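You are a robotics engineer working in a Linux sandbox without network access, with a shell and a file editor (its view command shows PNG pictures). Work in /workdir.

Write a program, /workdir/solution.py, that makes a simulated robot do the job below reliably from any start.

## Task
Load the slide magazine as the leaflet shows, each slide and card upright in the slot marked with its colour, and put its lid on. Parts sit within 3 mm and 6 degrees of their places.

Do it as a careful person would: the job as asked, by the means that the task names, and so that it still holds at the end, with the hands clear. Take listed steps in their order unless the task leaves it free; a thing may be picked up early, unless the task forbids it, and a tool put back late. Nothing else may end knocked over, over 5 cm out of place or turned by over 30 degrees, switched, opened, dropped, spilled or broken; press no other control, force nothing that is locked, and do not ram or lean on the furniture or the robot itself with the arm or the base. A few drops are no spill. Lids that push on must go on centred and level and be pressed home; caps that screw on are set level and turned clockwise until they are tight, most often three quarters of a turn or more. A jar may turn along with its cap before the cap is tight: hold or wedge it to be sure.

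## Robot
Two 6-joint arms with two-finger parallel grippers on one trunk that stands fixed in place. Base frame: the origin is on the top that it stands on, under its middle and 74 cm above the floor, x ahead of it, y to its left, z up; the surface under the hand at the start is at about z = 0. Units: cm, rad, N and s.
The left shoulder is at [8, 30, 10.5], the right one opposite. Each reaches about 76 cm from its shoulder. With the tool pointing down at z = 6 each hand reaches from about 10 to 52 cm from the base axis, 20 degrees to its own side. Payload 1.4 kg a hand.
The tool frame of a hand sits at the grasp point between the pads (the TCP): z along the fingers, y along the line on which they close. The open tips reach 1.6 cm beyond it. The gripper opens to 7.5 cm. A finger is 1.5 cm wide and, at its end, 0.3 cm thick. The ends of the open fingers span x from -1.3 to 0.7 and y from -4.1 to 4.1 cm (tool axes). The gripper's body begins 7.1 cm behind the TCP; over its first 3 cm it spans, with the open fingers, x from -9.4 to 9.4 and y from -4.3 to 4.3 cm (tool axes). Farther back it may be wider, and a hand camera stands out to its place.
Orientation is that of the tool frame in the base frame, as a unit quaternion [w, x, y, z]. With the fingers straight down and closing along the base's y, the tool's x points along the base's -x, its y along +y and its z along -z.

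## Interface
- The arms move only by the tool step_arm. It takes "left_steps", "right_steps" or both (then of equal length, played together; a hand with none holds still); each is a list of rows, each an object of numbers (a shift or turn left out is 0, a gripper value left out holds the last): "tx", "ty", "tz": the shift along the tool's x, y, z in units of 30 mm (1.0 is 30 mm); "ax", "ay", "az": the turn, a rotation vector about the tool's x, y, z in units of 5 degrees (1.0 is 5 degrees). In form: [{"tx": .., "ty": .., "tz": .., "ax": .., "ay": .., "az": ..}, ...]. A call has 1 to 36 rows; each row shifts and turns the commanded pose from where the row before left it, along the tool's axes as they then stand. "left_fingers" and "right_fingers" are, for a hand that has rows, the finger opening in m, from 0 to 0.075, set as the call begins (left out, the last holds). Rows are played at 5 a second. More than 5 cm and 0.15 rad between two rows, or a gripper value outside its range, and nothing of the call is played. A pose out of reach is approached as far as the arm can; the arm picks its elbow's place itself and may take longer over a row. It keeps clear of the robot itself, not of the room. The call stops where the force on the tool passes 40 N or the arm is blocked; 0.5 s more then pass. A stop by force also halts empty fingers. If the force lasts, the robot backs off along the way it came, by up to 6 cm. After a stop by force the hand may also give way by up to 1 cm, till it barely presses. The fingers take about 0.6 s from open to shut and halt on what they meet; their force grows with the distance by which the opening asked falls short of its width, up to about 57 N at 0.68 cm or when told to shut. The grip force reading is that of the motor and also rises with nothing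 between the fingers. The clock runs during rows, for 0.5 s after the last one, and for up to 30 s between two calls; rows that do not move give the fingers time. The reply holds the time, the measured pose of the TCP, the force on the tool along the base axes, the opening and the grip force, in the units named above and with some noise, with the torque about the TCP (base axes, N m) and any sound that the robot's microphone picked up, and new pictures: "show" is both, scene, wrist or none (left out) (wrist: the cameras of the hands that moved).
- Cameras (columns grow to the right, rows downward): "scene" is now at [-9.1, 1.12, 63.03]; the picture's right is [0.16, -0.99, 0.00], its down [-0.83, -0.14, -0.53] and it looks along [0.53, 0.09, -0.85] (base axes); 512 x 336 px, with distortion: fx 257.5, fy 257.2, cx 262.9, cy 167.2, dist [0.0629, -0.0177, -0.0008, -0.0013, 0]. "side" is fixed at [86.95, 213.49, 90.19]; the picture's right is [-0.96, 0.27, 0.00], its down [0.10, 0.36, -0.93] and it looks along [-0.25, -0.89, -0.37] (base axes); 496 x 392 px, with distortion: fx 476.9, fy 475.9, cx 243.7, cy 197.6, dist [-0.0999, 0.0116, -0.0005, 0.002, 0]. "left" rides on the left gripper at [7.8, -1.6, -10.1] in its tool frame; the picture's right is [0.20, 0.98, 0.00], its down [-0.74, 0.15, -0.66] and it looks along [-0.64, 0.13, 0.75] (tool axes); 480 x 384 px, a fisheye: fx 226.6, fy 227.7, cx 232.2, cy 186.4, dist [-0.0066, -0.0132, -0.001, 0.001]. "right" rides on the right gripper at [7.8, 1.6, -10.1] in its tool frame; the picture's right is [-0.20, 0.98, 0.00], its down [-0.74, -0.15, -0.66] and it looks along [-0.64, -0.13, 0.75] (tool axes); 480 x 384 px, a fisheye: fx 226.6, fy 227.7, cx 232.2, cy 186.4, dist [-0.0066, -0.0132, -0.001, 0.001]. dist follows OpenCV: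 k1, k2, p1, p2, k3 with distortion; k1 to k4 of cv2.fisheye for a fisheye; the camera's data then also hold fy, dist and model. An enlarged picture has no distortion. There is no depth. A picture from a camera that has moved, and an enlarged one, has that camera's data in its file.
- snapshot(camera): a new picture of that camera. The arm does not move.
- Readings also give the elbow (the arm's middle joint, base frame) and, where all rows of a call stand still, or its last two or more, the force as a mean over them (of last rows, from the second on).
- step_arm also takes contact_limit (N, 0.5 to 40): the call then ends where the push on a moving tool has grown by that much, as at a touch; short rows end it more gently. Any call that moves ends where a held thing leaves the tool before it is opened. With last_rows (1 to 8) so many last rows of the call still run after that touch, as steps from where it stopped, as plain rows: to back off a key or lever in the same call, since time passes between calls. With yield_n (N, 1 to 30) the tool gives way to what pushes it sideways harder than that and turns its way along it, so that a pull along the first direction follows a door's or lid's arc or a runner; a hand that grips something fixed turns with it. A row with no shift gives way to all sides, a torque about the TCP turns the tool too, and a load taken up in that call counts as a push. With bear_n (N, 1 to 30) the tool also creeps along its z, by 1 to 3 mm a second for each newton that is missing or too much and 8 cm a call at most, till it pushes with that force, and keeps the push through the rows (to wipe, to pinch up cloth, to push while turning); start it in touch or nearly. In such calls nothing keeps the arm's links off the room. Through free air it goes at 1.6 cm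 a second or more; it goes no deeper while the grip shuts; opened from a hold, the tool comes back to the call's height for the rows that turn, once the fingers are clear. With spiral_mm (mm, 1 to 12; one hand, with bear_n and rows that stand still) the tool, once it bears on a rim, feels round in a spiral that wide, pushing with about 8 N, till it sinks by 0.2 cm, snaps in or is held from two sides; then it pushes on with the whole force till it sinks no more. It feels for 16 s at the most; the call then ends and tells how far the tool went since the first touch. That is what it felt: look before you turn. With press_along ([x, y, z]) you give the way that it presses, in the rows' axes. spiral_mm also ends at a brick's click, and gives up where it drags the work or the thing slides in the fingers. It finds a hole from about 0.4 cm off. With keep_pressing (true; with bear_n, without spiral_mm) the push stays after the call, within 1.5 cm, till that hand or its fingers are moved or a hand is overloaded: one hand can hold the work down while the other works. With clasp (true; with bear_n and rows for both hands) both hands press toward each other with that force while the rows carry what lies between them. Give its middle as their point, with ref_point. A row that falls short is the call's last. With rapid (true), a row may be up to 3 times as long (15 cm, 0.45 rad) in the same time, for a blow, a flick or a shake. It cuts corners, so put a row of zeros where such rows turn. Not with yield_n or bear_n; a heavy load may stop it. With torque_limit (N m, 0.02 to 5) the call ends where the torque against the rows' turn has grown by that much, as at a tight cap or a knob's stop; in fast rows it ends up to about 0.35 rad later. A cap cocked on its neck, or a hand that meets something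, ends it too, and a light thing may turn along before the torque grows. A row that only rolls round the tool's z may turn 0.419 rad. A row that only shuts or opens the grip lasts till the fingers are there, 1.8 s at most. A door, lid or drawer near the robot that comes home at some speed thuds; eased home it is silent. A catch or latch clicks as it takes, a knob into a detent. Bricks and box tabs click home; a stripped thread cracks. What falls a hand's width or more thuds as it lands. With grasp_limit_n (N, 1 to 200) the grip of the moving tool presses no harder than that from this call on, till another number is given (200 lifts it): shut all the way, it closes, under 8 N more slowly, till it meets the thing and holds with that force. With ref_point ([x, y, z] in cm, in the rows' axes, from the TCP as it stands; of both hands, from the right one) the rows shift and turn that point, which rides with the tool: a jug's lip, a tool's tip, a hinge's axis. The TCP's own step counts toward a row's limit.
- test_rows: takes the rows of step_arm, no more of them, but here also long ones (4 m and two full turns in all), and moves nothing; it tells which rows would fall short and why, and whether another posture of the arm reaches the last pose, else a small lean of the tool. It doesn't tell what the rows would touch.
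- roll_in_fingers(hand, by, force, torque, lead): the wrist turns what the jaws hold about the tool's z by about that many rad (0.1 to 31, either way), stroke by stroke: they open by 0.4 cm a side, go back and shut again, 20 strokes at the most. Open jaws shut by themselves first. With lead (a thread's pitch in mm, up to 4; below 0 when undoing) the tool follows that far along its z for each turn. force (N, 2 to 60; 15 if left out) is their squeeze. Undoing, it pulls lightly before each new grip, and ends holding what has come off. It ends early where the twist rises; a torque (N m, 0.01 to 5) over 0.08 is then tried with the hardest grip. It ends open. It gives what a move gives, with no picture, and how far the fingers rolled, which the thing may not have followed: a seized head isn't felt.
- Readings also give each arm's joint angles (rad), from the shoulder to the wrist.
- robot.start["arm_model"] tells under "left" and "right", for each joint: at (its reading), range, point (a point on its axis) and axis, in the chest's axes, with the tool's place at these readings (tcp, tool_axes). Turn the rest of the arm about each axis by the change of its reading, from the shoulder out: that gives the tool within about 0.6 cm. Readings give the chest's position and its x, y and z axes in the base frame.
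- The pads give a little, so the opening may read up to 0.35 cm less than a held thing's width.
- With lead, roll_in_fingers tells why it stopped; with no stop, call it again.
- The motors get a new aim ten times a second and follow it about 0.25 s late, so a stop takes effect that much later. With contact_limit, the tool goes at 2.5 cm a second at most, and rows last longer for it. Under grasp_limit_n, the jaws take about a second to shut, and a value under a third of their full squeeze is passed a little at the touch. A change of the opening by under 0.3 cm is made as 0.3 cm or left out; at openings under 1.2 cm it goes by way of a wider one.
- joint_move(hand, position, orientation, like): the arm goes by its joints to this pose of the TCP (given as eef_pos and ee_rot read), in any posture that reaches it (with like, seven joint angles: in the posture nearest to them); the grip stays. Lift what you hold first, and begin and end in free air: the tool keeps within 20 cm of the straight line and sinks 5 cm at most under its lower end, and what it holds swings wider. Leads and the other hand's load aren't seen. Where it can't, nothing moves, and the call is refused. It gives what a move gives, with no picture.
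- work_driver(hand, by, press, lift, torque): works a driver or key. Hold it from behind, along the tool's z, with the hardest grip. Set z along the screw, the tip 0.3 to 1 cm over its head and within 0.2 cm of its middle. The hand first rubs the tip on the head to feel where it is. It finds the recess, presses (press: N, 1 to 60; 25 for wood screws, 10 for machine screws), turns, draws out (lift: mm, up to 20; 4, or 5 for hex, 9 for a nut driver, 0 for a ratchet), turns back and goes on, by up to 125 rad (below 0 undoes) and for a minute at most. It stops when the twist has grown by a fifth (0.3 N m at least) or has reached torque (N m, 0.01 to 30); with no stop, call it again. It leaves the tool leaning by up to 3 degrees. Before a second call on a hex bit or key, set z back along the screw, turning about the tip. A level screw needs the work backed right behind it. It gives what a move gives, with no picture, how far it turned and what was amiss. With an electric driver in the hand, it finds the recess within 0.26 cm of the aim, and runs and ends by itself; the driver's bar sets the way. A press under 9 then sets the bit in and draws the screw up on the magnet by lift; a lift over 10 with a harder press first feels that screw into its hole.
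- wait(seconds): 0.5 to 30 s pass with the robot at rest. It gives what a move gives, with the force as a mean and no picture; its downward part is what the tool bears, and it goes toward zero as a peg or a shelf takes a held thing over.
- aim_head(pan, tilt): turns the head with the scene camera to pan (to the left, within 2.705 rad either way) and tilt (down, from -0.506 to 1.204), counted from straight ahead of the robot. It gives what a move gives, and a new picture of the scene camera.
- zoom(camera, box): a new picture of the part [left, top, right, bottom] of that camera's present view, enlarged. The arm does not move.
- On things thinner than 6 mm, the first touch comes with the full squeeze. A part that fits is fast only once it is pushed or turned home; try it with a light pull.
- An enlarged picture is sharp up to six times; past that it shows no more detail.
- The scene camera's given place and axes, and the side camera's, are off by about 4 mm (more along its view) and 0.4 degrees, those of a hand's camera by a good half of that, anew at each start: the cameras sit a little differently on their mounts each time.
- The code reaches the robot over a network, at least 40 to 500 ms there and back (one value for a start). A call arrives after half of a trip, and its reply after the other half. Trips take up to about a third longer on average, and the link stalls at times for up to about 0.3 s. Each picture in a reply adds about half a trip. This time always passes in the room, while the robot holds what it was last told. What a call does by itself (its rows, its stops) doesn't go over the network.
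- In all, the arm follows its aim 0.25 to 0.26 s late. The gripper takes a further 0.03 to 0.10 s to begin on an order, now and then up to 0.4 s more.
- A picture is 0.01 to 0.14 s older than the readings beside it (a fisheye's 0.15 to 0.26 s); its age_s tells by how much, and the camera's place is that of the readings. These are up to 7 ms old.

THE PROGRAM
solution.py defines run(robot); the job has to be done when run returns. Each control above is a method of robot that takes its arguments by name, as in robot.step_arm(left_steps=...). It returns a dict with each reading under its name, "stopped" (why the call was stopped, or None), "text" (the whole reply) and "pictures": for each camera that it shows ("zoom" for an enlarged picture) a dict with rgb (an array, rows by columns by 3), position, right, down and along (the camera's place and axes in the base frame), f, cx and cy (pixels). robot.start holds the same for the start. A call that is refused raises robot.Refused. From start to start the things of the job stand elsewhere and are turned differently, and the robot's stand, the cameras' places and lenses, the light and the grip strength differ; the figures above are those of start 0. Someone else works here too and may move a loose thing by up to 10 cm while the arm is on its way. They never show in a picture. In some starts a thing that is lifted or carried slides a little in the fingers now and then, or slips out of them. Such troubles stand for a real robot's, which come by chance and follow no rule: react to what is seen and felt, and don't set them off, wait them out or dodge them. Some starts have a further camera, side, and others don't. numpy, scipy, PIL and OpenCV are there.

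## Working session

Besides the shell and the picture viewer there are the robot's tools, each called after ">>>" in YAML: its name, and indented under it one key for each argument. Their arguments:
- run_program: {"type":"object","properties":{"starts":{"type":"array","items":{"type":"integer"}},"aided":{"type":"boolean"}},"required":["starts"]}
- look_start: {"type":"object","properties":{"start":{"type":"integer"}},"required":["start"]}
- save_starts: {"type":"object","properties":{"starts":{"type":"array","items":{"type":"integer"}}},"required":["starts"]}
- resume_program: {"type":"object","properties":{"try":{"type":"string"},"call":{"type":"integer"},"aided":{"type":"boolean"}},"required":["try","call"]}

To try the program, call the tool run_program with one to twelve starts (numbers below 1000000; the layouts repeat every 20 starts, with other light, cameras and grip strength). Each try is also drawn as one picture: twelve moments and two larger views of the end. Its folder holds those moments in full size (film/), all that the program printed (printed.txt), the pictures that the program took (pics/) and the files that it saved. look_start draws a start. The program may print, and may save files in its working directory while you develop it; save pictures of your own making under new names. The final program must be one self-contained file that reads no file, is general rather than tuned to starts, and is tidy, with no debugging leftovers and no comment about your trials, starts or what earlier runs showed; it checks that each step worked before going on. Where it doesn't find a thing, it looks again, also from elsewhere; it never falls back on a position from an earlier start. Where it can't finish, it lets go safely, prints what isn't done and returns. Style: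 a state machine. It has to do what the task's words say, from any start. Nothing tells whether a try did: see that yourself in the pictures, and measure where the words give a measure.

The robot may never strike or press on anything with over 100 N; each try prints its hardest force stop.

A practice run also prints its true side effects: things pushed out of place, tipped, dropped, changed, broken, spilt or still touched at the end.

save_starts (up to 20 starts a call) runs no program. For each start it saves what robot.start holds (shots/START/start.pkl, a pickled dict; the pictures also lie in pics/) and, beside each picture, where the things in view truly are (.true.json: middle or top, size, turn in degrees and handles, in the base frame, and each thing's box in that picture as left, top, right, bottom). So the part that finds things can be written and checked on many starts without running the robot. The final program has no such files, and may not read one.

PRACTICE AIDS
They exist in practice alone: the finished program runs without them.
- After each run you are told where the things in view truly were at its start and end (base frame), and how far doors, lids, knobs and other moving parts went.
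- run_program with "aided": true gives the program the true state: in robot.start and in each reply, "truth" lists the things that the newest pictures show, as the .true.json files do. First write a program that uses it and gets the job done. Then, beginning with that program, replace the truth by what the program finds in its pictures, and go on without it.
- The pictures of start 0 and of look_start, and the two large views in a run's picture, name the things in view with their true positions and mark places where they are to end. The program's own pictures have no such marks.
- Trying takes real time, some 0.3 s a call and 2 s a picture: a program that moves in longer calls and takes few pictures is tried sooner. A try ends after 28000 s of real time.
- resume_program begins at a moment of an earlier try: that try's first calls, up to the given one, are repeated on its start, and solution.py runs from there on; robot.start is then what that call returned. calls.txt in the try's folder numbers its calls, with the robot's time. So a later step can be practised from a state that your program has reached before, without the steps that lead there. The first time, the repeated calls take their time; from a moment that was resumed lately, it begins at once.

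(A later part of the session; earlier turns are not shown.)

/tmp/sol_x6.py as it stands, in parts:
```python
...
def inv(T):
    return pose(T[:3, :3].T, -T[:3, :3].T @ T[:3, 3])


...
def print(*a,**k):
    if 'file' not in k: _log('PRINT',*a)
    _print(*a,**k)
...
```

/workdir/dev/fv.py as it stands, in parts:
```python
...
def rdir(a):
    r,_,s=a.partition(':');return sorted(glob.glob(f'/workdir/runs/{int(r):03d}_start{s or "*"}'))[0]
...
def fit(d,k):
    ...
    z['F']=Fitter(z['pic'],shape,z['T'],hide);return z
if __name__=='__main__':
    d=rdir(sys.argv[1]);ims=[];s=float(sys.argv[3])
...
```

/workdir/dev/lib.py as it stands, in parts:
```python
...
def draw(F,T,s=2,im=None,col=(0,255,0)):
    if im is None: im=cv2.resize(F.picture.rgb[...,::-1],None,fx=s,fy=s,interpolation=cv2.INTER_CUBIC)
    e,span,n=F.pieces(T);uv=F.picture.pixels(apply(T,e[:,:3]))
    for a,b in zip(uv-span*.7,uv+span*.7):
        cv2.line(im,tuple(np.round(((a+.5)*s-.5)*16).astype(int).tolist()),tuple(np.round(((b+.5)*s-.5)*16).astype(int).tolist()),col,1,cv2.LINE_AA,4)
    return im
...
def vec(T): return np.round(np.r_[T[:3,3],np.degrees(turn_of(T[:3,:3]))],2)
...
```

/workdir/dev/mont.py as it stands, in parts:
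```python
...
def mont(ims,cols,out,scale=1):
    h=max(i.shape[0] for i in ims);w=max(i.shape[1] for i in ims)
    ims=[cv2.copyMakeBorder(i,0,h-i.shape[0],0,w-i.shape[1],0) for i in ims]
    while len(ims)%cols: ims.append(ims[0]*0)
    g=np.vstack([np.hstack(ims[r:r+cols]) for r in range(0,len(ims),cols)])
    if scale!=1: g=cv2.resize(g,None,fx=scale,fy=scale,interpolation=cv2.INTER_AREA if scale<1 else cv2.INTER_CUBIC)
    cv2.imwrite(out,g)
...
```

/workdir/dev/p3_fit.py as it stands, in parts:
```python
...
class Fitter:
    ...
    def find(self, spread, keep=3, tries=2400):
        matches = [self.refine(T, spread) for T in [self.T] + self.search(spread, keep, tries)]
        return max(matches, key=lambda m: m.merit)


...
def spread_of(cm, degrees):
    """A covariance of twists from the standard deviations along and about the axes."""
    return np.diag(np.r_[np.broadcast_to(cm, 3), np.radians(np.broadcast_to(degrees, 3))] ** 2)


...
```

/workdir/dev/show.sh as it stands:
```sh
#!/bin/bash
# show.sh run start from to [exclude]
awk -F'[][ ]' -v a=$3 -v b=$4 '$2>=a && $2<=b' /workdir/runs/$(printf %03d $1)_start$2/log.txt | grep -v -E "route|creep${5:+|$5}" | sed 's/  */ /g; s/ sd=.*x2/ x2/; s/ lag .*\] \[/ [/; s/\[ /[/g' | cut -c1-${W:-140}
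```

```bash
cd /workdir/dev; grep -E "DROP|SCAN|FOUND|RESULT|OFFER|TAKE_OVER|PRINT|APPROACH|SET_DOWN|SOUND|GRASP| lid +s=" ../runs/037_start4/log.txt | sed 's/  */ /g; s/\[ /[/g' | cut -c1-150 | head -90
```

```text
[157 513s] SCAN [43. -34.] 15 sure 0.10 [66.85 -28.36 4.06 -22.83 80.22 17.4 ]
[167 569s] SCAN [67. -28.] 10 sure 0.05 [72.61 -20.84 15.46 34.18 -134.46 19.51]
[177 620s] SCAN [66. -34.] 15 sure 0.04 [69.16 -23.54 15.81 -63.12 134.44 21.13]
[188 679s] SCAN [55. -54.] 15 sure 0.03 [51.65 -75.38 2.24 -22.79 -4.19 -90.27]
[198 734s] SCAN [32. -54.] 15 sure 0.05 [27.39 -74.64 9.19 -123.79 -49.61 0.81]
[209 789s] SCAN [20. -34.] 15 sure 0.08 [24.44 -56.24 3.41 -118.84 4. 130.32]
[220 847s] SCAN [24. -56.] 10 sure 0.06 [26.85 -74.22 8.95 -100.63 -75.12 -9.48]
[230 910s] SCAN [32. -15.] 15 sure 0.11 [39.14 -3.97 14.58 76.06 -157.21 -0.84]
[240 970s] SCAN [39. -4.] 10 sure 0.13 [43.07 -7.58 15.77 -139.97 -78.98 18.36]
[250 1024s] SCAN [55. -15.] 15 sure 0.13 [36.69 -5.02 13.44 -51.62 130.21 -10.23]
[260 1079s] SCAN [37. -5.] 10 sure 0.14 [42.4 -8.17 15.5 -135.51 -77.01 9.86]
[260 1079s] FOUND lid [41.3 -7.1 12.2] up [-0.3 0.29 -0.91] n [0.79 -0.45 -0.41] None snap [0. 0.] truth ([42.6, -25.1, 3.6], -59.0, 180)
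[261 1115s] APPROACH left lid op=7.5 grip=[-3.55 -5.07 2.8 -84.92 35.18 -35.18] cost=3.29 q=[1.26 0.94 0.92 1.21 2.91 -0.45]
[263 1124s] #57 lid s=0.48 c=0.00 n=61 d=[1.05 0.27 0.2 0.64 5.29 2.54] sd=[0.64 0.47 0.57] x2=7
[263 1124s] #58 W lid s=0.42 c=0.00 n=60 d=[2.38 -0.09 0.37 -1.3 -5.48 -1.84] sd=[1.35 1.19 0.76] x2=6
[265 1130s] #59 lid s=0.28 c=0.00 n=60 d=[-0.5 -0.02 0.02 0. 0.04 0.16] sd=[0.27 0.19 0.22] x2=4
[265 1130s] #60 W lid s=0.38 c=0.00 n=58 d=[-0.63 -1.21 0.43 0.41 0.35 -1.32] sd=[1.22 1.11 0.57] x2=3
[265 1130s] PRINT Trouble: the lid has moved
[280 1181s] SCAN [41. -8.] 15 sure 0.11 [30.66 2.43 13.14 161.29 74.18 10.82]
[290 1234s] SCAN [31. 2.] 10 sure 0.10 [30.81 8.86 16.71 64.04 -152.07 40.87]
[300 1290s] SCAN [64. -8.] 15 sure 0.09 [45.51 -5.41 20.63 -99.96 121.92 -12.72]
[310 1342s] SCAN [46. -5.] 10 sure 0.15 [38.77 -5.44 10.26 48.94 -44.29 -125.08]
[310 1342s] FOUND lid [36.1 -4.4 12.5] up [-0.74 0.28 0.61] n [0.36 -0.61 0.71] None snap [0. 0.] truth ([42.6, -25.1, 3.6], -59.0, 180)
[310 1342s] APPROACH right lid op=7.5 grip=[0. 0.2 7.55 122.05 122.05 -10.68] cost=0.56 q=[1.16 0.27 1.7 1.01 2.31 -1.27]
[313 1382s] #82 lid s=0.36 c=0.39 n=113 d=[-1.38 -0.07 0.7 3.37 -13.58 -1.99] sd=[0.4 0.42 0.37] x2=38
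[313 1382s] #83 W lid s=0.32 c=0.83 n=96 d=[-1.33 2.22 -2.74 -4.13 10.41 9.91] sd=[1.19 0.95 1.02] x2=15
[315 1388s] #84 lid s=0.17 c=-0.10 n=95 d=[0.16 -0.62 0.3 -0.51 0.53 1.09] sd=[0.17 0.19 0.18] x2=13
[315 1388s] #85 W lid s=0.28 c=0.69 n=97 d=[-0.31 2.19 -2.58 -0.9 3.78 3.38] sd=[1.19 0.83 0.94] x2=9
[315 1388s] PRINT Trouble: the lid isn't where it was
[329 1435s] SCAN [39. -5.] 15 sure 0.11 [40.08 -7.84 11.24 -147.31 -65.6 -53.89]
[340 1500s] SCAN [40. -8.] 10 sure 0.16 [32.76 -2.41 15.23 134.38 43.6 45.82]
[340 1500s] FOUND lid [35.2 -3.5 12.8] up [0.67 -0.3 -0.68] n [0.33 -0.69 0.64] None snap [0. 0.] truth ([42.6, -25.1, 3.6], -59.0, 180)
[341 1535s] APPROACH left lid op=7.5 grip=[0.06 -6.25 -0.18 0. -5. 0. ] cost=3.93 q=[1.14 -0.1 2.28 0.27 1.99 -1.56]
[343 1541s] #107 lid s=0.34 c=0.00 n=95 d=[-1.06 -0.72 -0.09 5.7 -2.93 2.58] sd=[0.48 0.51 0.42] x2=11
[343 1541s] #108 W lid s=0.37 c=0.00 n=99 d=[-1.93 -0.32 0.32 4.1 3.74 -2.21] sd=[1.22 1.06 0.98] x2=7
[343 1541s] PRINT Trouble: the lid isn't where it was
[357 1592s] SCAN [33. -2.] 15 sure 0.07 [31.34 7.7 23.2 135.22 -102.06 7.77]
[367 1649s] SCAN [31. 8.] 10 sure 0.11 [30.72 9.82 19.33 142.65 61.97 -3.9 ]
[377 1704s] SCAN [56. -2.] 15 sure 0.10 [34.95 -3.47 14.88 143.84 52.95 41.74]
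[387 1759s] SCAN [35. -3.] 10 sure 0.08 [30.37 3.63 12.96 153.24 55.79 6.09]
[398 1827s] SCAN [44. -22.] 15 sure 0.17 [42.19 -24.49 7.26 -88.18 -156.76 0.82]
[408 1890s] SCAN [42. -24.] 10 sure 0.09 [42.74 -24.18 7.34 -87.34 -152.7 10.13]
[408 1890s] FOUND lid [42.1 -24.5 3.6] up [0. -0. -1.] n [0.85 0.52 0. ] None snap [0.1 0.01] truth ([42.6, -25.1, 3.6], -59.0, 180)
[408 1890s] APPROACH right lid op=7.5 grip=[0.34 -6.25 -0.25 0. -15. 0. ] cost=7.64 q=[0.08 0.11 1.89 1.02 1.81 1.09]
[410 1927s] #150 lid s=0.80 c=0.00 n=75 d=[0.05 0.01 0.09 0.24 -0.15 0.04] sd=[0.42 0.41 0.22] x2=0
[410 1927s] #151 W lid s=0.80 c=0.00 n=75 d=[0.05 0.01 0.09 0.25 -0.15 0.05] sd=[1.27 1.27 0.22] x2=0
[412 1930s] #152 lid s=0.74 c=0.00 n=74 d=[0.16 0.05 0.02 0.07 0.13 -0.26] sd=[0.12 0.12 0.07] x2=2
[412 1930s] #153 W lid s=0.73 c=0.00 n=74 d=[0.17 0.05 0.02 0.04 0.1 -0.3 ] sd=[1.21 1.21 0.07] x2=0
[412 1930s] GRASP right lid op=3.02
[415 1937s] #154 lid s=0.80 c=0.00 n=79 d=[-0.06 -0.02 0.03 0.08 -0.11 0.02] sd=[0.11 0.03 0.1 ] x2=1
[415 1937s] #155 W lid s=0.80 c=0.00 n=79 d=[-0.06 -0.02 0.03 0.03 -0.1 -0.02] sd=[0.37 0.03 0.36] x2=0
[415 1937s] OFFER right lid op=0.27 taker=[1.26 0. 7.37 159.66 0. -83.11] w=5.0 up=True at=[29.8 0.34 22.65 -56.76 -125. -101.56] cost=5.79 q=[0.76 -0
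[417 1944s] #156 lid s=0.79 c=0.00 n=79 d=[-0.01 -0.01 0.02 0.07 0.04 -0.02] sd=[0.04 0.03 0.04] x2=1
[417 1944s] #157 W lid s=0.79 c=0.00 n=79 d=[-0.02 -0.01 0.03 0.03 0.07 -0.06] sd=[0.36 0.03 0.35] x2=0
[419 1950s] #158 lid s=0.49 c=0.61 n=100 d=[-0.88 -0.29 0.35 0.4 0.83 1.13] sd=[0.49 0.73 0.47] x2=4
[421 1954s] #159 lid s=0.54 c=0.75 n=116 d=[-0.33 -0.07 0.11 0.47 0.34 0.59] sd=[0.46 0.68 0.47] x2=1
[423 1957s] #160 lid s=0.48 c=0.82 n=98 d=[-0.2 -0.58 0.09 0.54 0.06 1.26] sd=[0.26 0.27 0.24] x2=6
[423 1957s] TAKE_OVER right lid op=0.27 off=[-0.67 -0.92 0.09 1.88 -1.18 1.51]
[425 1960s] #161 lid s=0.48 c=0.81 n=98 d=[-0.07 -0.06 0.01 0.2 0.26 0.15] sd=[0.22 0.23 0.19] x2=1
[427 1963s] #162 lid s=0.51 c=0.46 n=98 d=[0.1 -0.04 -0.14 0.11 0.05 -0.15] sd=[0.09 0.09 0.07] x2=5
[430 1969s] PRINT Trouble: the fingers missed the lid
[439 1986s] OFFER right lid op=0.27 taker=[1.26 0. 7.37 159.66 0. -83.11] w=5.0 up=True at=[26.61 3. 22.64 46. 123.9 102.41] cost=5.79 q=[1.07 -0.41 2
[441 2006s] #169 lid s=0.81 c=0.00 n=79 d=[-0. -0.01 0.01 0.03 0.03 -0.08] sd=[0.03 0.03 0.03] x2=0
[441 2006s] #170 W lid s=0.82 c=0.00 n=79 d=[-0. -0. 0.02 0.02 0.05 -0.08] sd=[0.36 0.03 0.35] x2=0
[443 2012s] #171 lid s=0.32 c=0.92 n=117 d=[-0.02 -0.2 0.13 0.06 0.11 0.03] sd=[0.25 0.27 0.25] x2=1
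[445 2016s] #172 lid s=0.40 c=0.83 n=97 d=[-0.45 -0.13 0.62 1.09 1.02 0.61] sd=[0.25 0.28 0.27] x2=7
[445 2016s] PRINT Trouble: the left hand doesn't see the lid
[451 2028s] OFFER right lid op=0.27 taker=[1.26 0. 7.37 159.66 0. -83.11] w=5.0 up=True at=[29.86 -9.44 25.33 -51.37 -115.34 -115.53] cost=5.76 q=[0.3
[453 2048s] #179 lid s=0.79 c=0.00 n=79 d=[-0. -0.01 -0. -0. 0.04 -0.01] sd=[0.03 0.03 0.03] x2=0
[453 2048s] #180 W lid s=0.79 c=0.00 n=79 d=[-0. -0.01 0. -0.01 0.06 -0.01] sd=[0.36 0.03 0.35] x2=0
[455 2054s] #181 lid s=0.54 c=0.83 n=100 d=[-0.21 0.07 0.13 -0.07 0.34 -0.02] sd=[0.34 0.44 0.28] x2=1
[457 2057s] #182 lid s=0.54 c=0.85 n=117 d=[0.02 -0.3 -0.1 -0.06 -0.11 0.56] sd=[0.31 0.36 0.26] x2=1
[459 2060s] #183 lid s=0.45 c=0.93 n=98 d=[-0.08 -0.13 -0. 0.1 0.05 0.32] sd=[0.29 0.35 0.24] x2=0
[459 2060s] TAKE_OVER right lid op=0.27 off=[-0.54 -0.59 -0.1 0.45 -0.96 1.42]
[461 2063s] #184 lid s=0.46 c=0.92 n=98 d=[0.07 0.22 -0.06 -0.05 0.04 -0.34] sd=[0.22 0.28 0.19] x2=1
[463 2066s] #185 lid s=0.42 c=0.54 n=90 d=[0.04 -0.02 -0.08 0.05 -0.01 0.05] sd=[0.07 0.08 0.06] x2=2
[464 2069s] PRINT Trouble: the fingers missed the lid
[473 2086s] OFFER right lid op=0.27 taker=[-1.35 0. 7.28 0. 120. -0. ] w=5.0 up=True at=[20.6 1.51 21.89 -86.86 74.51 0.55] cost=5.61 q=[1.1 -0.56 2.2
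[475 2104s] #192 lid s=0.69 c=0.00 n=79 d=[0.01 -0.01 -0.01 -0.02 0.05 -0.02] sd=[0.03 0.03 0.03] x2=0
[475 2104s] #193 W lid s=0.69 c=0.00 n=79 d=[0.02 -0.01 -0.02 0.01 0.05 0.01] sd=[0.36 0.03 0.35] x2=0
[477 2111s] #194 lid s=0.48 c=0.33 n=98 d=[0.11 0. 0.28 -0.17 -0.29 0.14] sd=[0.23 0.33 0.24] x2=1
[479 2114s] #195 lid s=0.35 c=0.89 n=109 d=[-0.16 0.08 -0.41 0.18 0.53 -0.12] sd=[0.23 0.28 0.28] x2=2
[481 2117s] #196 lid s=0.43 c=0.72 n=96 d=[0.08 -0.05 0.19 -0.65 -0.07 0.29] sd=[0.24 0.31 0.27] x2=1
[481 2117s] PRINT Trouble: the left hand doesn't see the lid
[487 2129s] OFFER right lid op=0.27 taker=[-1.35 0. 7.28 0. 120. -0. ] w=5.0 up=True at=[21.3 0.72 19.24 -89.92 61.68 -10.28] cost=5.59 q=[1.15 -0.6 2
[489 2148s] #203 lid s=0.72 c=0.00 n=79 d=[0.01 -0.01 -0.01 -0.02 0.07 0. ] sd=[0.03 0.03 0.03] x2=0
[489 2148s] #204 W lid s=0.72 c=0.00 n=79 d=[0.01 -0.01 -0.02 0. 0.11 0.02] sd=[0.36 0.03 0.35] x2=0
[491 2154s] #205 lid s=0.49 c=0.83 n=98 d=[0.29 0.29 0.41 -1.12 -0.55 0.81] sd=[0.24 0.28 0.25] x2=5
[493 2158s] #206 lid s=0.54 c=0.61 n=109 d=[0.14 -0.1 0.24 -0.09 -0.31 -0.1 ] sd=[0.23 0.27 0.27] x2=1
[495 2160s] #207 lid s=0.47 c=0.45 n=96 d=[0.18 0.13 0.25 -0.21 -0.46 0.24] sd=[0.2 0.2 0.22] x2=2
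```

```bash
cd /workdir/dev; W=170 ./show.sh 37 4 423 432; sed -n 1,3p ../runs/037_start4/calls.txt; python3 - <<'EOF'
import re
s=open('fv.py').read();print(s[s.index("if __name__"):])
EOF
```

```text
[423 1957s] #160 lid s=0.48 c=0.82 n=98 d=[-0.2 -0.58 0.09 0.54 0.06 1.26] x2=6
[423 1957s] TAKE_OVER right lid op=0.27 off=[-0.67 -0.92 0.09 1.88 -1.18 1.51]
[425 1960s] #161 lid s=0.48 c=0.81 n=98 d=[-0.07 -0.06 0.01 0.2 0.26 0.15] x2=1
[427 1963s] #162 lid s=0.51 c=0.46 n=98 d=[0.1 -0.04 -0.14 0.11 0.05 -0.15] x2=5
[428 1965s] nudge [0.05 0.14 -0.53 0.31 1.08 0.09] -> [0.26 0.02 0.11 -0.43 -0.13 0.12] [2 4 -6 -28 -2 9] [-0.5, 1.0, -0.3]
[429 1966s] nudge [0.26 0.02 0.11 -0.43 -0.13 0.12] -> [-0.03 -0.04 0.14 -0.49 -0.39 -0.72] [0 -2 2 1 -14 -7] [1.7, -0.1, -0.7]
[430 1969s] PRINT Trouble: the fingers missed the lid
[430 1969s] RECOVER right lid op=0.27 off=[-0.65 -0.95 0.1 1.96 -1.15 1.51]
1 1.6 s wait
2 1.8 s snapshot
3 3.8 s wait
if __name__=='__main__':
    d=rdir(sys.argv[1]);ims=[];s=float(sys.argv[3])
    for a in sys.argv[4:]:
        z=fit(d,int(a.rstrip('r')));im=cv2.resize(z['pic'].rgb[...,::-1],None,fx=s,fy=s,interpolation=cv2.INTER_CUBIC if s>1 else cv2.INTER_AREA)
        if os.environ.get('REFIT'): m=z['F'].find(z['S']);z['fit'],z['score']=m.T,m.score
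        if a[-1]!='r': draw(z['F'],z['T'],s,im,(0,0,255));draw(z['F'],z['fit'],s,im)
        ims.append(cv2.putText(im,f"{a} {z['name']} {z['score']:.2f}",(3,16),0,.5,(255,0,255),2))
    mont(ims,int(sys.argv[2]),'/workdir/v/a.png')
```

```bash
cd /workdir/dev; cat > fv2.py <<'EOF'
"""fv2.py run:start offset cols scale fits (for resumed tries; offset = log number less calls.txt number)"""
import fv
from fv import *
off=int(sys.argv[2]);p0=fv.pic;fv.pic=lambda d,n:p0(d,n-off)
d=rdir(sys.argv[1]);ims=[];s=float(sys.argv[4])
for a in sys.argv[5:]:
    z=fv.fit(d,int(a.rstrip('r')));im=cv2.resize(z['pic'].rgb[...,::-1],None,fx=s,fy=s,interpolation=cv2.INTER_CUBIC if s>1 else cv2.INTER_AREA)
    if a[-1]!='r': draw(z['F'],z['fit'],s,im)
    ims.append(cv2.putText(im,f"{a} {z['name']} {z['score']:.2f}",(3,16),0,.5,(255,0,255),2))
mont(ims,int(sys.argv[3]),'/workdir/v/a.png')
EOF
tail -2 ../runs/037_start4/calls.txt; tail -1 ../runs/037_start4/log.txt; python3 fv2.py 37:4 0 3 1 158 159 160 162 162r 185
```

```text
517 2218.7 s step_arm
518 2223.7 s step_arm
[518 2224s] END cpu 941.301877486
```

View /workdir/v/a.png

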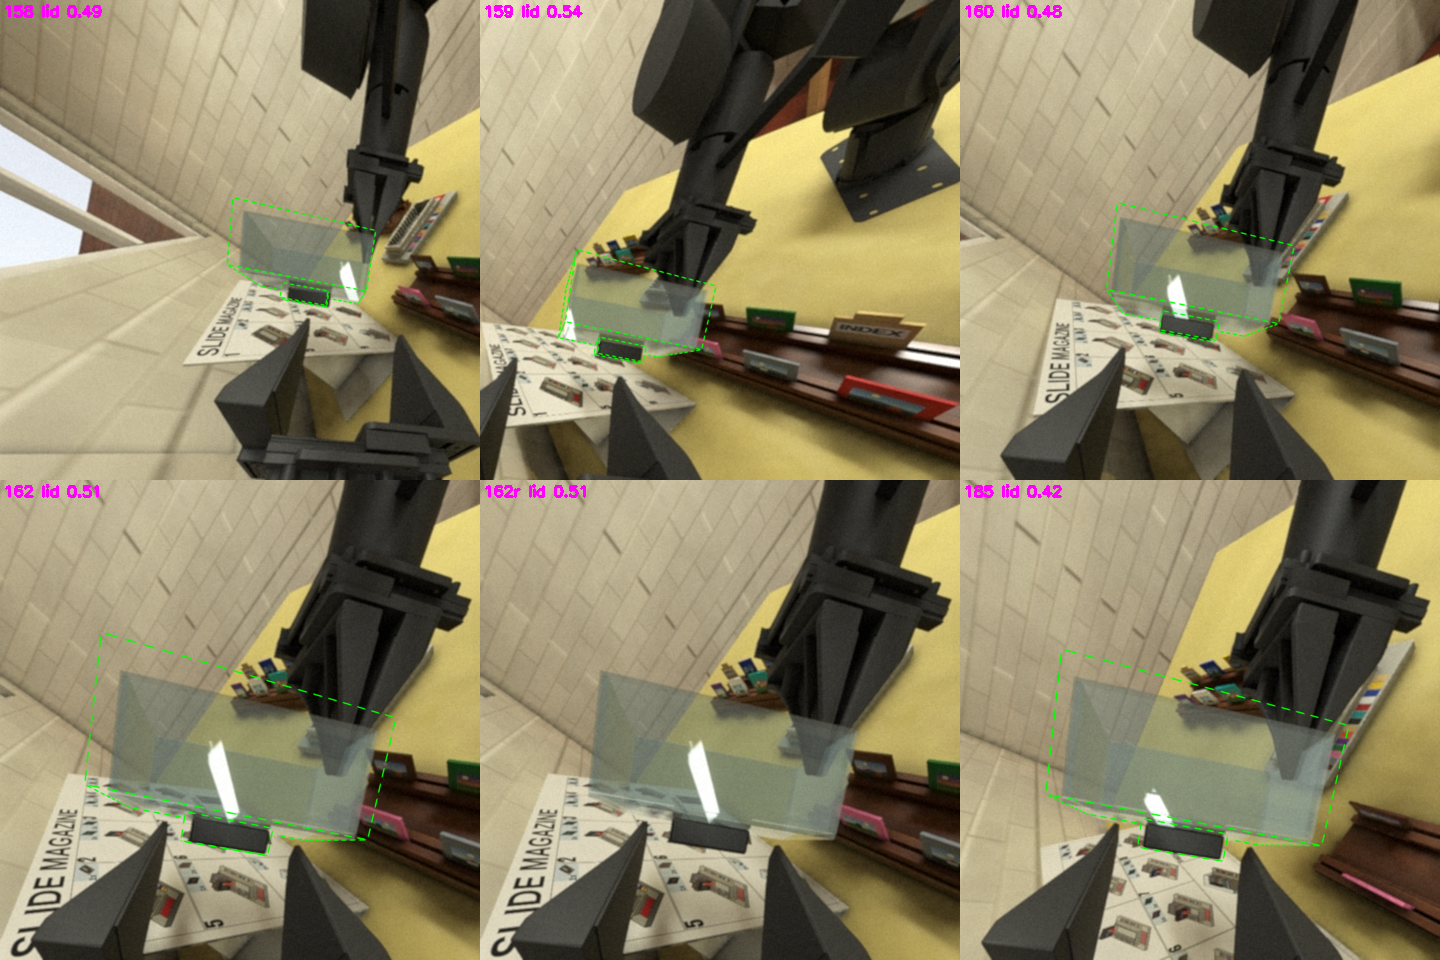

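```bash
cd /workdir/dev; cat > rf3.py <<'EOF'
import fv
from fv import *
d=rdir('37:4');ims=[]
for k in (158,159,160,161,162,171,172,181,183,194,195,196):
    z=fit(d,k);m=z['F'].find(z['S']+spread_of(1.3,3))
    print(k,round(float(z['score']),2),'->',round(m.score,2),vec(inv(z['T'])@m.T))
EOF
python3 rf3.py; sed -n '/^class Fitter/,$p' p3_fit.py
```

```text
158 0.49 -> 0.81 [-2.11 -0.45  0.18  1.6  -0.85  2.18]
159 0.54 -> 0.81 [-1.61 -0.48  0.04  0.81 -0.31  3.57]
160 0.48 -> 0.82 [-1.55 -0.6  -0.06  0.67 -1.1   2.81]
161 0.48 -> 0.84 [-1.46 -0.47 -0.05  1.01 -0.28  2.24]
162 0.51 -> 0.89 [-1.35 -0.35 -0.13  0.84 -0.54  2.2 ]
171 0.32 -> 0.37 [ 0.15 -0.01  0.16 -0.11 -1.51 -2.65]
172 0.4 -> 0.83 [-1.58 -0.44  0.55  2.1  -0.17  1.13]
181 0.54 -> 0.82 [-1.42 -0.12 -0.03  0.51 -1.68  1.85]
183 0.45 -> 0.81 [-1.12 -0.08 -0.06  0.56 -0.91  1.91]
194 0.48 -> 0.84 [ 1.35  0.27  0.23 -0.87  1.91  2.64]
195 0.35 -> 0.56 [-0.33  0.11 -0.05  1.45  7.12  3.17]
196 0.43 -> 0.43 [-0.16 -0.22  0.15 -1.48  0.77 -2.09]
class Fitter:
    """Finds a shape in a picture, near the pose T (camera's frame); other boxes, in that frame, hide parts of it."""

    def __init__(self, picture, shape, T, hiding=()):
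        self.picture, self.shape, self.T, self.hiding = picture, shape, T, list(hiding)
        self.edges = shape.edges if shape.ground is None else self.shaded()

    def shaded(self):
        """The edges, each with the step between the colours of the boxes, or the ground, on its two sides."""
        e, R, boxes = self.shape.edges.copy(), self.T[:3, :3], self.shape.boxes
        X = apply(self.T, e[:, :3])
        across = np.cross(X, e[:, 3:6] @ R.T)
        across /= np.linalg.norm(across, axis=1, keepdims=True) + 1e-9
        colours = np.array([box.colour for box in boxes] + [self.shape.ground])
        before, after = (colours[np.argmin([box.at(self.T).depth(X + side * across) for box in boxes]
                                           + [np.full(len(X), 9.0)], axis=0)] for side in (-0.06, 0.06))
        size = np.linalg.norm(after - before, axis=1)
        e[:, 6:9], e[:, 9:12] = across @ R, (after - before) * (size[:, None] > 0.35)
        e[:, 12] *= np.where(size > 0, 1.5, 0.4)
        return e

    def visible(self, T, points):
        X = apply(T, points)
        boxes = [box.at(T).grown(-0.02) for box in self.shape.boxes] + self.hiding
        return (X[:, 2] > 1) & self.picture.inside(self.picture.pixels(X), 3) & seen(X, boxes)

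    def moves(self, T, points):
        """Pixels of the points, and how they move with a small twist of the shape."""
        uv = self.picture.pixels(apply(T, points))
        steps = np.eye(6) * 1e-3
        return uv, np.stack([self.picture.pixels(apply(T @ twist(s), points)) - uv for s in steps], -1) * 1e3

    def pieces(self, T):
        """The edges in view, their pixel spans and their pixel normals."""
        e = self.edges
        e = e[self.visible(T, np.vstack([e[:, :3] + e[:, 3:6], e[:, :3] - e[:, 3:6]])).reshape(2, -1).all(0)]
        uv = self.picture.pixels(apply(T, e[:, :3]))
        span = self.picture.pixels(apply(T, e[:, :3] + e[:, 3:6])) - uv
        length = np.linalg.norm(span, axis=1, keepdims=True)
        normal = span[:, ::-1] * [1, -1] / np.maximum(length, 1e-6)
        across = self.picture.pixels(apply(T, e[:, :3] + 0.01 * e[:, 6:9])) - uv
        normal *= np.where((across * normal).sum(1, keepdims=True) < 0, -1, 1)
        X, along = apply(T, e[:, :3]), e[:, 3:6] @ T[:3, :3].T
        facing = np.linalg.norm(np.cross(X, along), axis=1) / np.linalg.norm(X, axis=1) / np.linalg.norm(along, axis=1)
        e[:, 12] *= np.minimum(1, 1.5 * facing)
        keep = length[:, 0] > 0.2
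        return e[keep], span[keep], normal[keep]

    @staticmethod
    def strength(change, step):
        """How much a change of colour over a pixel is like the edge's own, from 0 to 1."""
        size = np.linalg.norm(step, axis=-1)
        g = np.where(size > 0, np.maximum((change * step).sum(-1), 0) / (size + 1e-9), np.linalg.norm(change, axis=-1))
        return g ** 2 / (g ** 2 + (0.028 + 0.025 * size) ** 2), g

    def landings(self, T, twists, points):
        """The pixels of the points for each twist of the shape."""
        X = points @ np.swapaxes(T[:3, :3] @ turn(twists[:, 3:]), 1, 2) + apply(T, twists[:, :3])[:, None]
        return self.picture.pixels(X)

    def likeness(self, T, twists, spots, blur):
        """For each twist of the shape, how well the spots' colours agree with the picture."""
        at = self.landings(T, twists, spots[:, :3])
        return self.shape.agreement(hue_space(self.picture.sample(at, 1.0 if spots[:, 6:].any() else blur)), spots)

    def spots(self, T):
        """The spots in view, but for those on faces that are seen edge on."""
        spots = self.shape.spots[self.visible(T, self.shape.spots[:, :3])]
        back = inv(T)[:3, 3] - spots[:, :3]
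        return spots[(back * spots[:, 6:]).sum(1) >= 0.07 * np.linalg.norm(back, axis=1) * spots[:, 6:].any(1)]

    def search(self, spread, keep, tries):
        """The best few poses within the spread (a covariance of twists), looked for from coarse to fine."""
        random = np.random.default_rng(0)
        values, axes = np.linalg.eigh(spread)
        root = axes * np.sqrt(np.maximum(values, 0))
        (e, _, normal), spots = self.pieces(self.T), self.spots(self.T)
        if len(e) < 6:
            return []

        def merit(units, blur):
            at = self.landings(self.T, units @ root.T, e[:, :3])
            change = self.picture.sample(at + normal * blur, blur) - self.picture.sample(at - normal * blur, blur)
            return (self.strength(change * 0.3, e[:, 9:12])[0] @ e[:, 12] / e[:, 12].sum()
                    + self.likeness(self.T, units @ root.T, spots, blur) - 0.004 * (units ** 2).sum(1))

        J = self.moves(self.T, e[:, :3])[1].reshape(-1, 6) @ root
        gains, ways = np.linalg.eigh(J.T @ J / len(e))
        gains, blurs = np.sqrt(np.maximum(gains, 1e-9)), [1.0, 1.0, 1.5]
        while np.maximum(1, 3 * gains / blurs[-1]).prod() > tries:
            blurs.append(1.5 * blurs[-1])
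        units = random.normal(size=(tries, 6)) * 1.4
        scores, found = np.concatenate([merit(part, blurs[-1]) for part in np.array_split(units, 8)]), []
        for _ in range(3 * keep):
            best = units[np.argmax(scores)]
            scores[np.linalg.norm((units - best) @ ways * gains, axis=1) < 3 * blurs[-1]] = -9
            for blur in [blurs[-1]] + blurs[::-1]:
                near = best + random.normal(size=(90, 6)) * np.minimum(1.2 * blur / gains, 0.5) @ ways.T
                near[0] = best
                values = merit(near, blur)
                best = near[np.argmax(values)]
            found.append((values.max(), self.T @ twist(root @ best)))
        return [T for _, T in sorted(found, key=lambda pair: -pair[0])[:keep]]

    def offsets(self, T, window):
        """For each edge in view: the offset (px) to the likeliest edge of the picture, its strength and its lever."""
        e, span, normal = self.pieces(T)
        uv, J = self.moves(T, e[:, :3])
        d = np.arange(-2.5 * window - 1.5, 2.5 * window + 1.6, 0.5)
        at = (uv[:, None, None] + d[:, None, None] * normal[:, None, None]
              + np.linspace(-1, 1, 7)[:, None] * span[:, None, None])
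        profile = self.picture.sample(at).mean(2)
        power, g = self.strength((profile[:, 2:] - profile[:, :-2]) * self.picture.softness, e[:, None, 9:12])
        d = d[2:-2]
        low, mid, high = g[:, :-2], g[:, 1:-1], g[:, 2:]
        merit = np.where((mid >= low) & (mid > high), power[:, 1:-1] * np.exp(-0.5 * (d / window) ** 2), 0)
        rows, best = np.arange(len(e)), merit.argmax(1)
        fine = 0.25 * (high - low)[rows, best] / np.maximum((2 * mid - low - high)[rows, best], 1e-6)
        power = np.where(merit[rows, best] > 0, power[rows, best + 1], 0)
        return d[best] + np.clip(fine, -0.25, 0.25), power, e[:, 12], np.einsum("ni,nij->nj", normal, J)

    def refine(self, T, spread, windows=(4, 3, 2, 1.5, 1.2, 1, 1)):
        """Draws the edges onto those of the picture, from T on."""
        prior = np.linalg.inv(spread + np.eye(6) * 1e-9)
        for window in windows:
            if len(self.pieces(T)[0]) < 6:
                return Match(T)
            d, power, weight, J = self.offsets(T, window)
            away = untwist(inv(self.T) @ T)
            step = np.zeros(6)
            for _ in range(4):
                w = weight * power / (1 + ((d - J @ step) / (0.6 * window)) ** 2) ** 2
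                information = J.T @ (J * w[:, None])
                step = np.linalg.solve(information + prior, J.T @ (w * d) - prior @ away)
            T = T @ twist(step)
        d -= J @ step
        score = weight @ (power * np.exp(-0.5 * (d / self.picture.softness) ** 2)) / weight.sum()
        colour = self.likeness(T, np.zeros((1, 6)), self.spots(T), 0.7)[0]
        shown = min(1.0, weight.sum() / max(self.pieces(self.T)[0][:, 12].sum(), 1))
        return Match(T, score, colour, (score + colour) * (0.7 + 0.3 * shown), information, J.T @ (w * d))

    def find(self, spread, keep=3, tries=2400):
        matches = [self.refine(T, spread) for T in [self.T] + self.search(spread, keep, tries)]
        return max(matches, key=lambda m: m.merit)


def sweep(picture, eye, shape, vacant, keep, margin):
    """The likeliest few vacant places of a shape on the table, by its colours and those of the bare top round it."""
    (x, y, z), t = np.abs(shape.boxes[0].corners()).max(0) + [margin, margin, 0], np.linspace(-1, 1, 7)
    spots = shape.spots[::1 + len(shape.spots) // 90, :6]
    if margin:
        ring = np.vstack([grid(x * t, [-y, y], [z / 2]), grid([-x, x], y * t, [z / 2])])
        spots = np.vstack([spots, np.c_[ring, np.tile(TOP, (len(ring), 1))]])
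    xs, ys, pad = np.arange(-35.0, 121), np.arange(-100.0, 101), 30
    levels = {z: hue_space(picture.sample(picture.pixels(apply(inv(eye), grid(xs, ys, [z]))), 1.0))
              .reshape(len(xs), len(ys), 3) for z in set(spots[:, 2])}
    want = hue_space(spots[:, 3:]).astype(np.float32)
    want -= want.mean(0)
    yaws, scores = np.arange(48) * np.pi / 24, []
    for yaw in yaws:
        cells = apply(flat(pad, pad, yaw), spots[:, :3]).round().astype(int)
        got = np.stack([levels[z][i:i - 2 * pad, j:j - 2 * pad] for (i, j, _), z in zip(cells, spots[:, 2])])
        got -= got.mean(0)
        scores.append(np.einsum("nxyc,nc->xy", got, want) / (np.einsum("nxyc,nxyc->xy", got, got) + (want ** 2).sum()))
    xs, ys = xs[pad:-pad], ys[pad:-pad]
    scores = np.ravel(np.reshape(scores, (len(yaws), -1)) * vacant(grid(xs, ys, [2.0])))
    places, found = grid(yaws, xs, ys), []
    for _ in range(keep):
        yaw, x, y = places[scores.argmax()]
        found.append(flat(x, y, yaw))
        scores[(np.hypot(*(places[:, 1:] - (x, y)).T) < 8) & (np.abs(wrap(places[:, 0] - yaw, np.pi)) < 0.6)] = -1
    return found


def hue_space(rgb):
    """Colours in terms that count hue for more than brightness."""
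    return rgb @ np.array([[0.35, 1.0, 0.6], [0.35, -1.0, 0.6], [0.35, 0.0, -1.2]], np.float32)


def spread_of(cm, degrees):
    """A covariance of twists from the standard deviations along and about the axes."""
    return np.diag(np.r_[np.broadcast_to(cm, 3), np.radians(np.broadcast_to(degrees, 3))] ** 2)


def carried(spread, T):
    """The spread of twists in one frame, as twists of the frame that lies at T in it."""
    R, (x, y, z) = T[:3, :3], T[:3, 3]
    A = np.block([[R.T, R.T @ np.array([[0, z, -y], [-z, 0, x], [y, -x, 0]])], [np.zeros((3, 3)), R.T]])
    return A @ spread @ A.T
```

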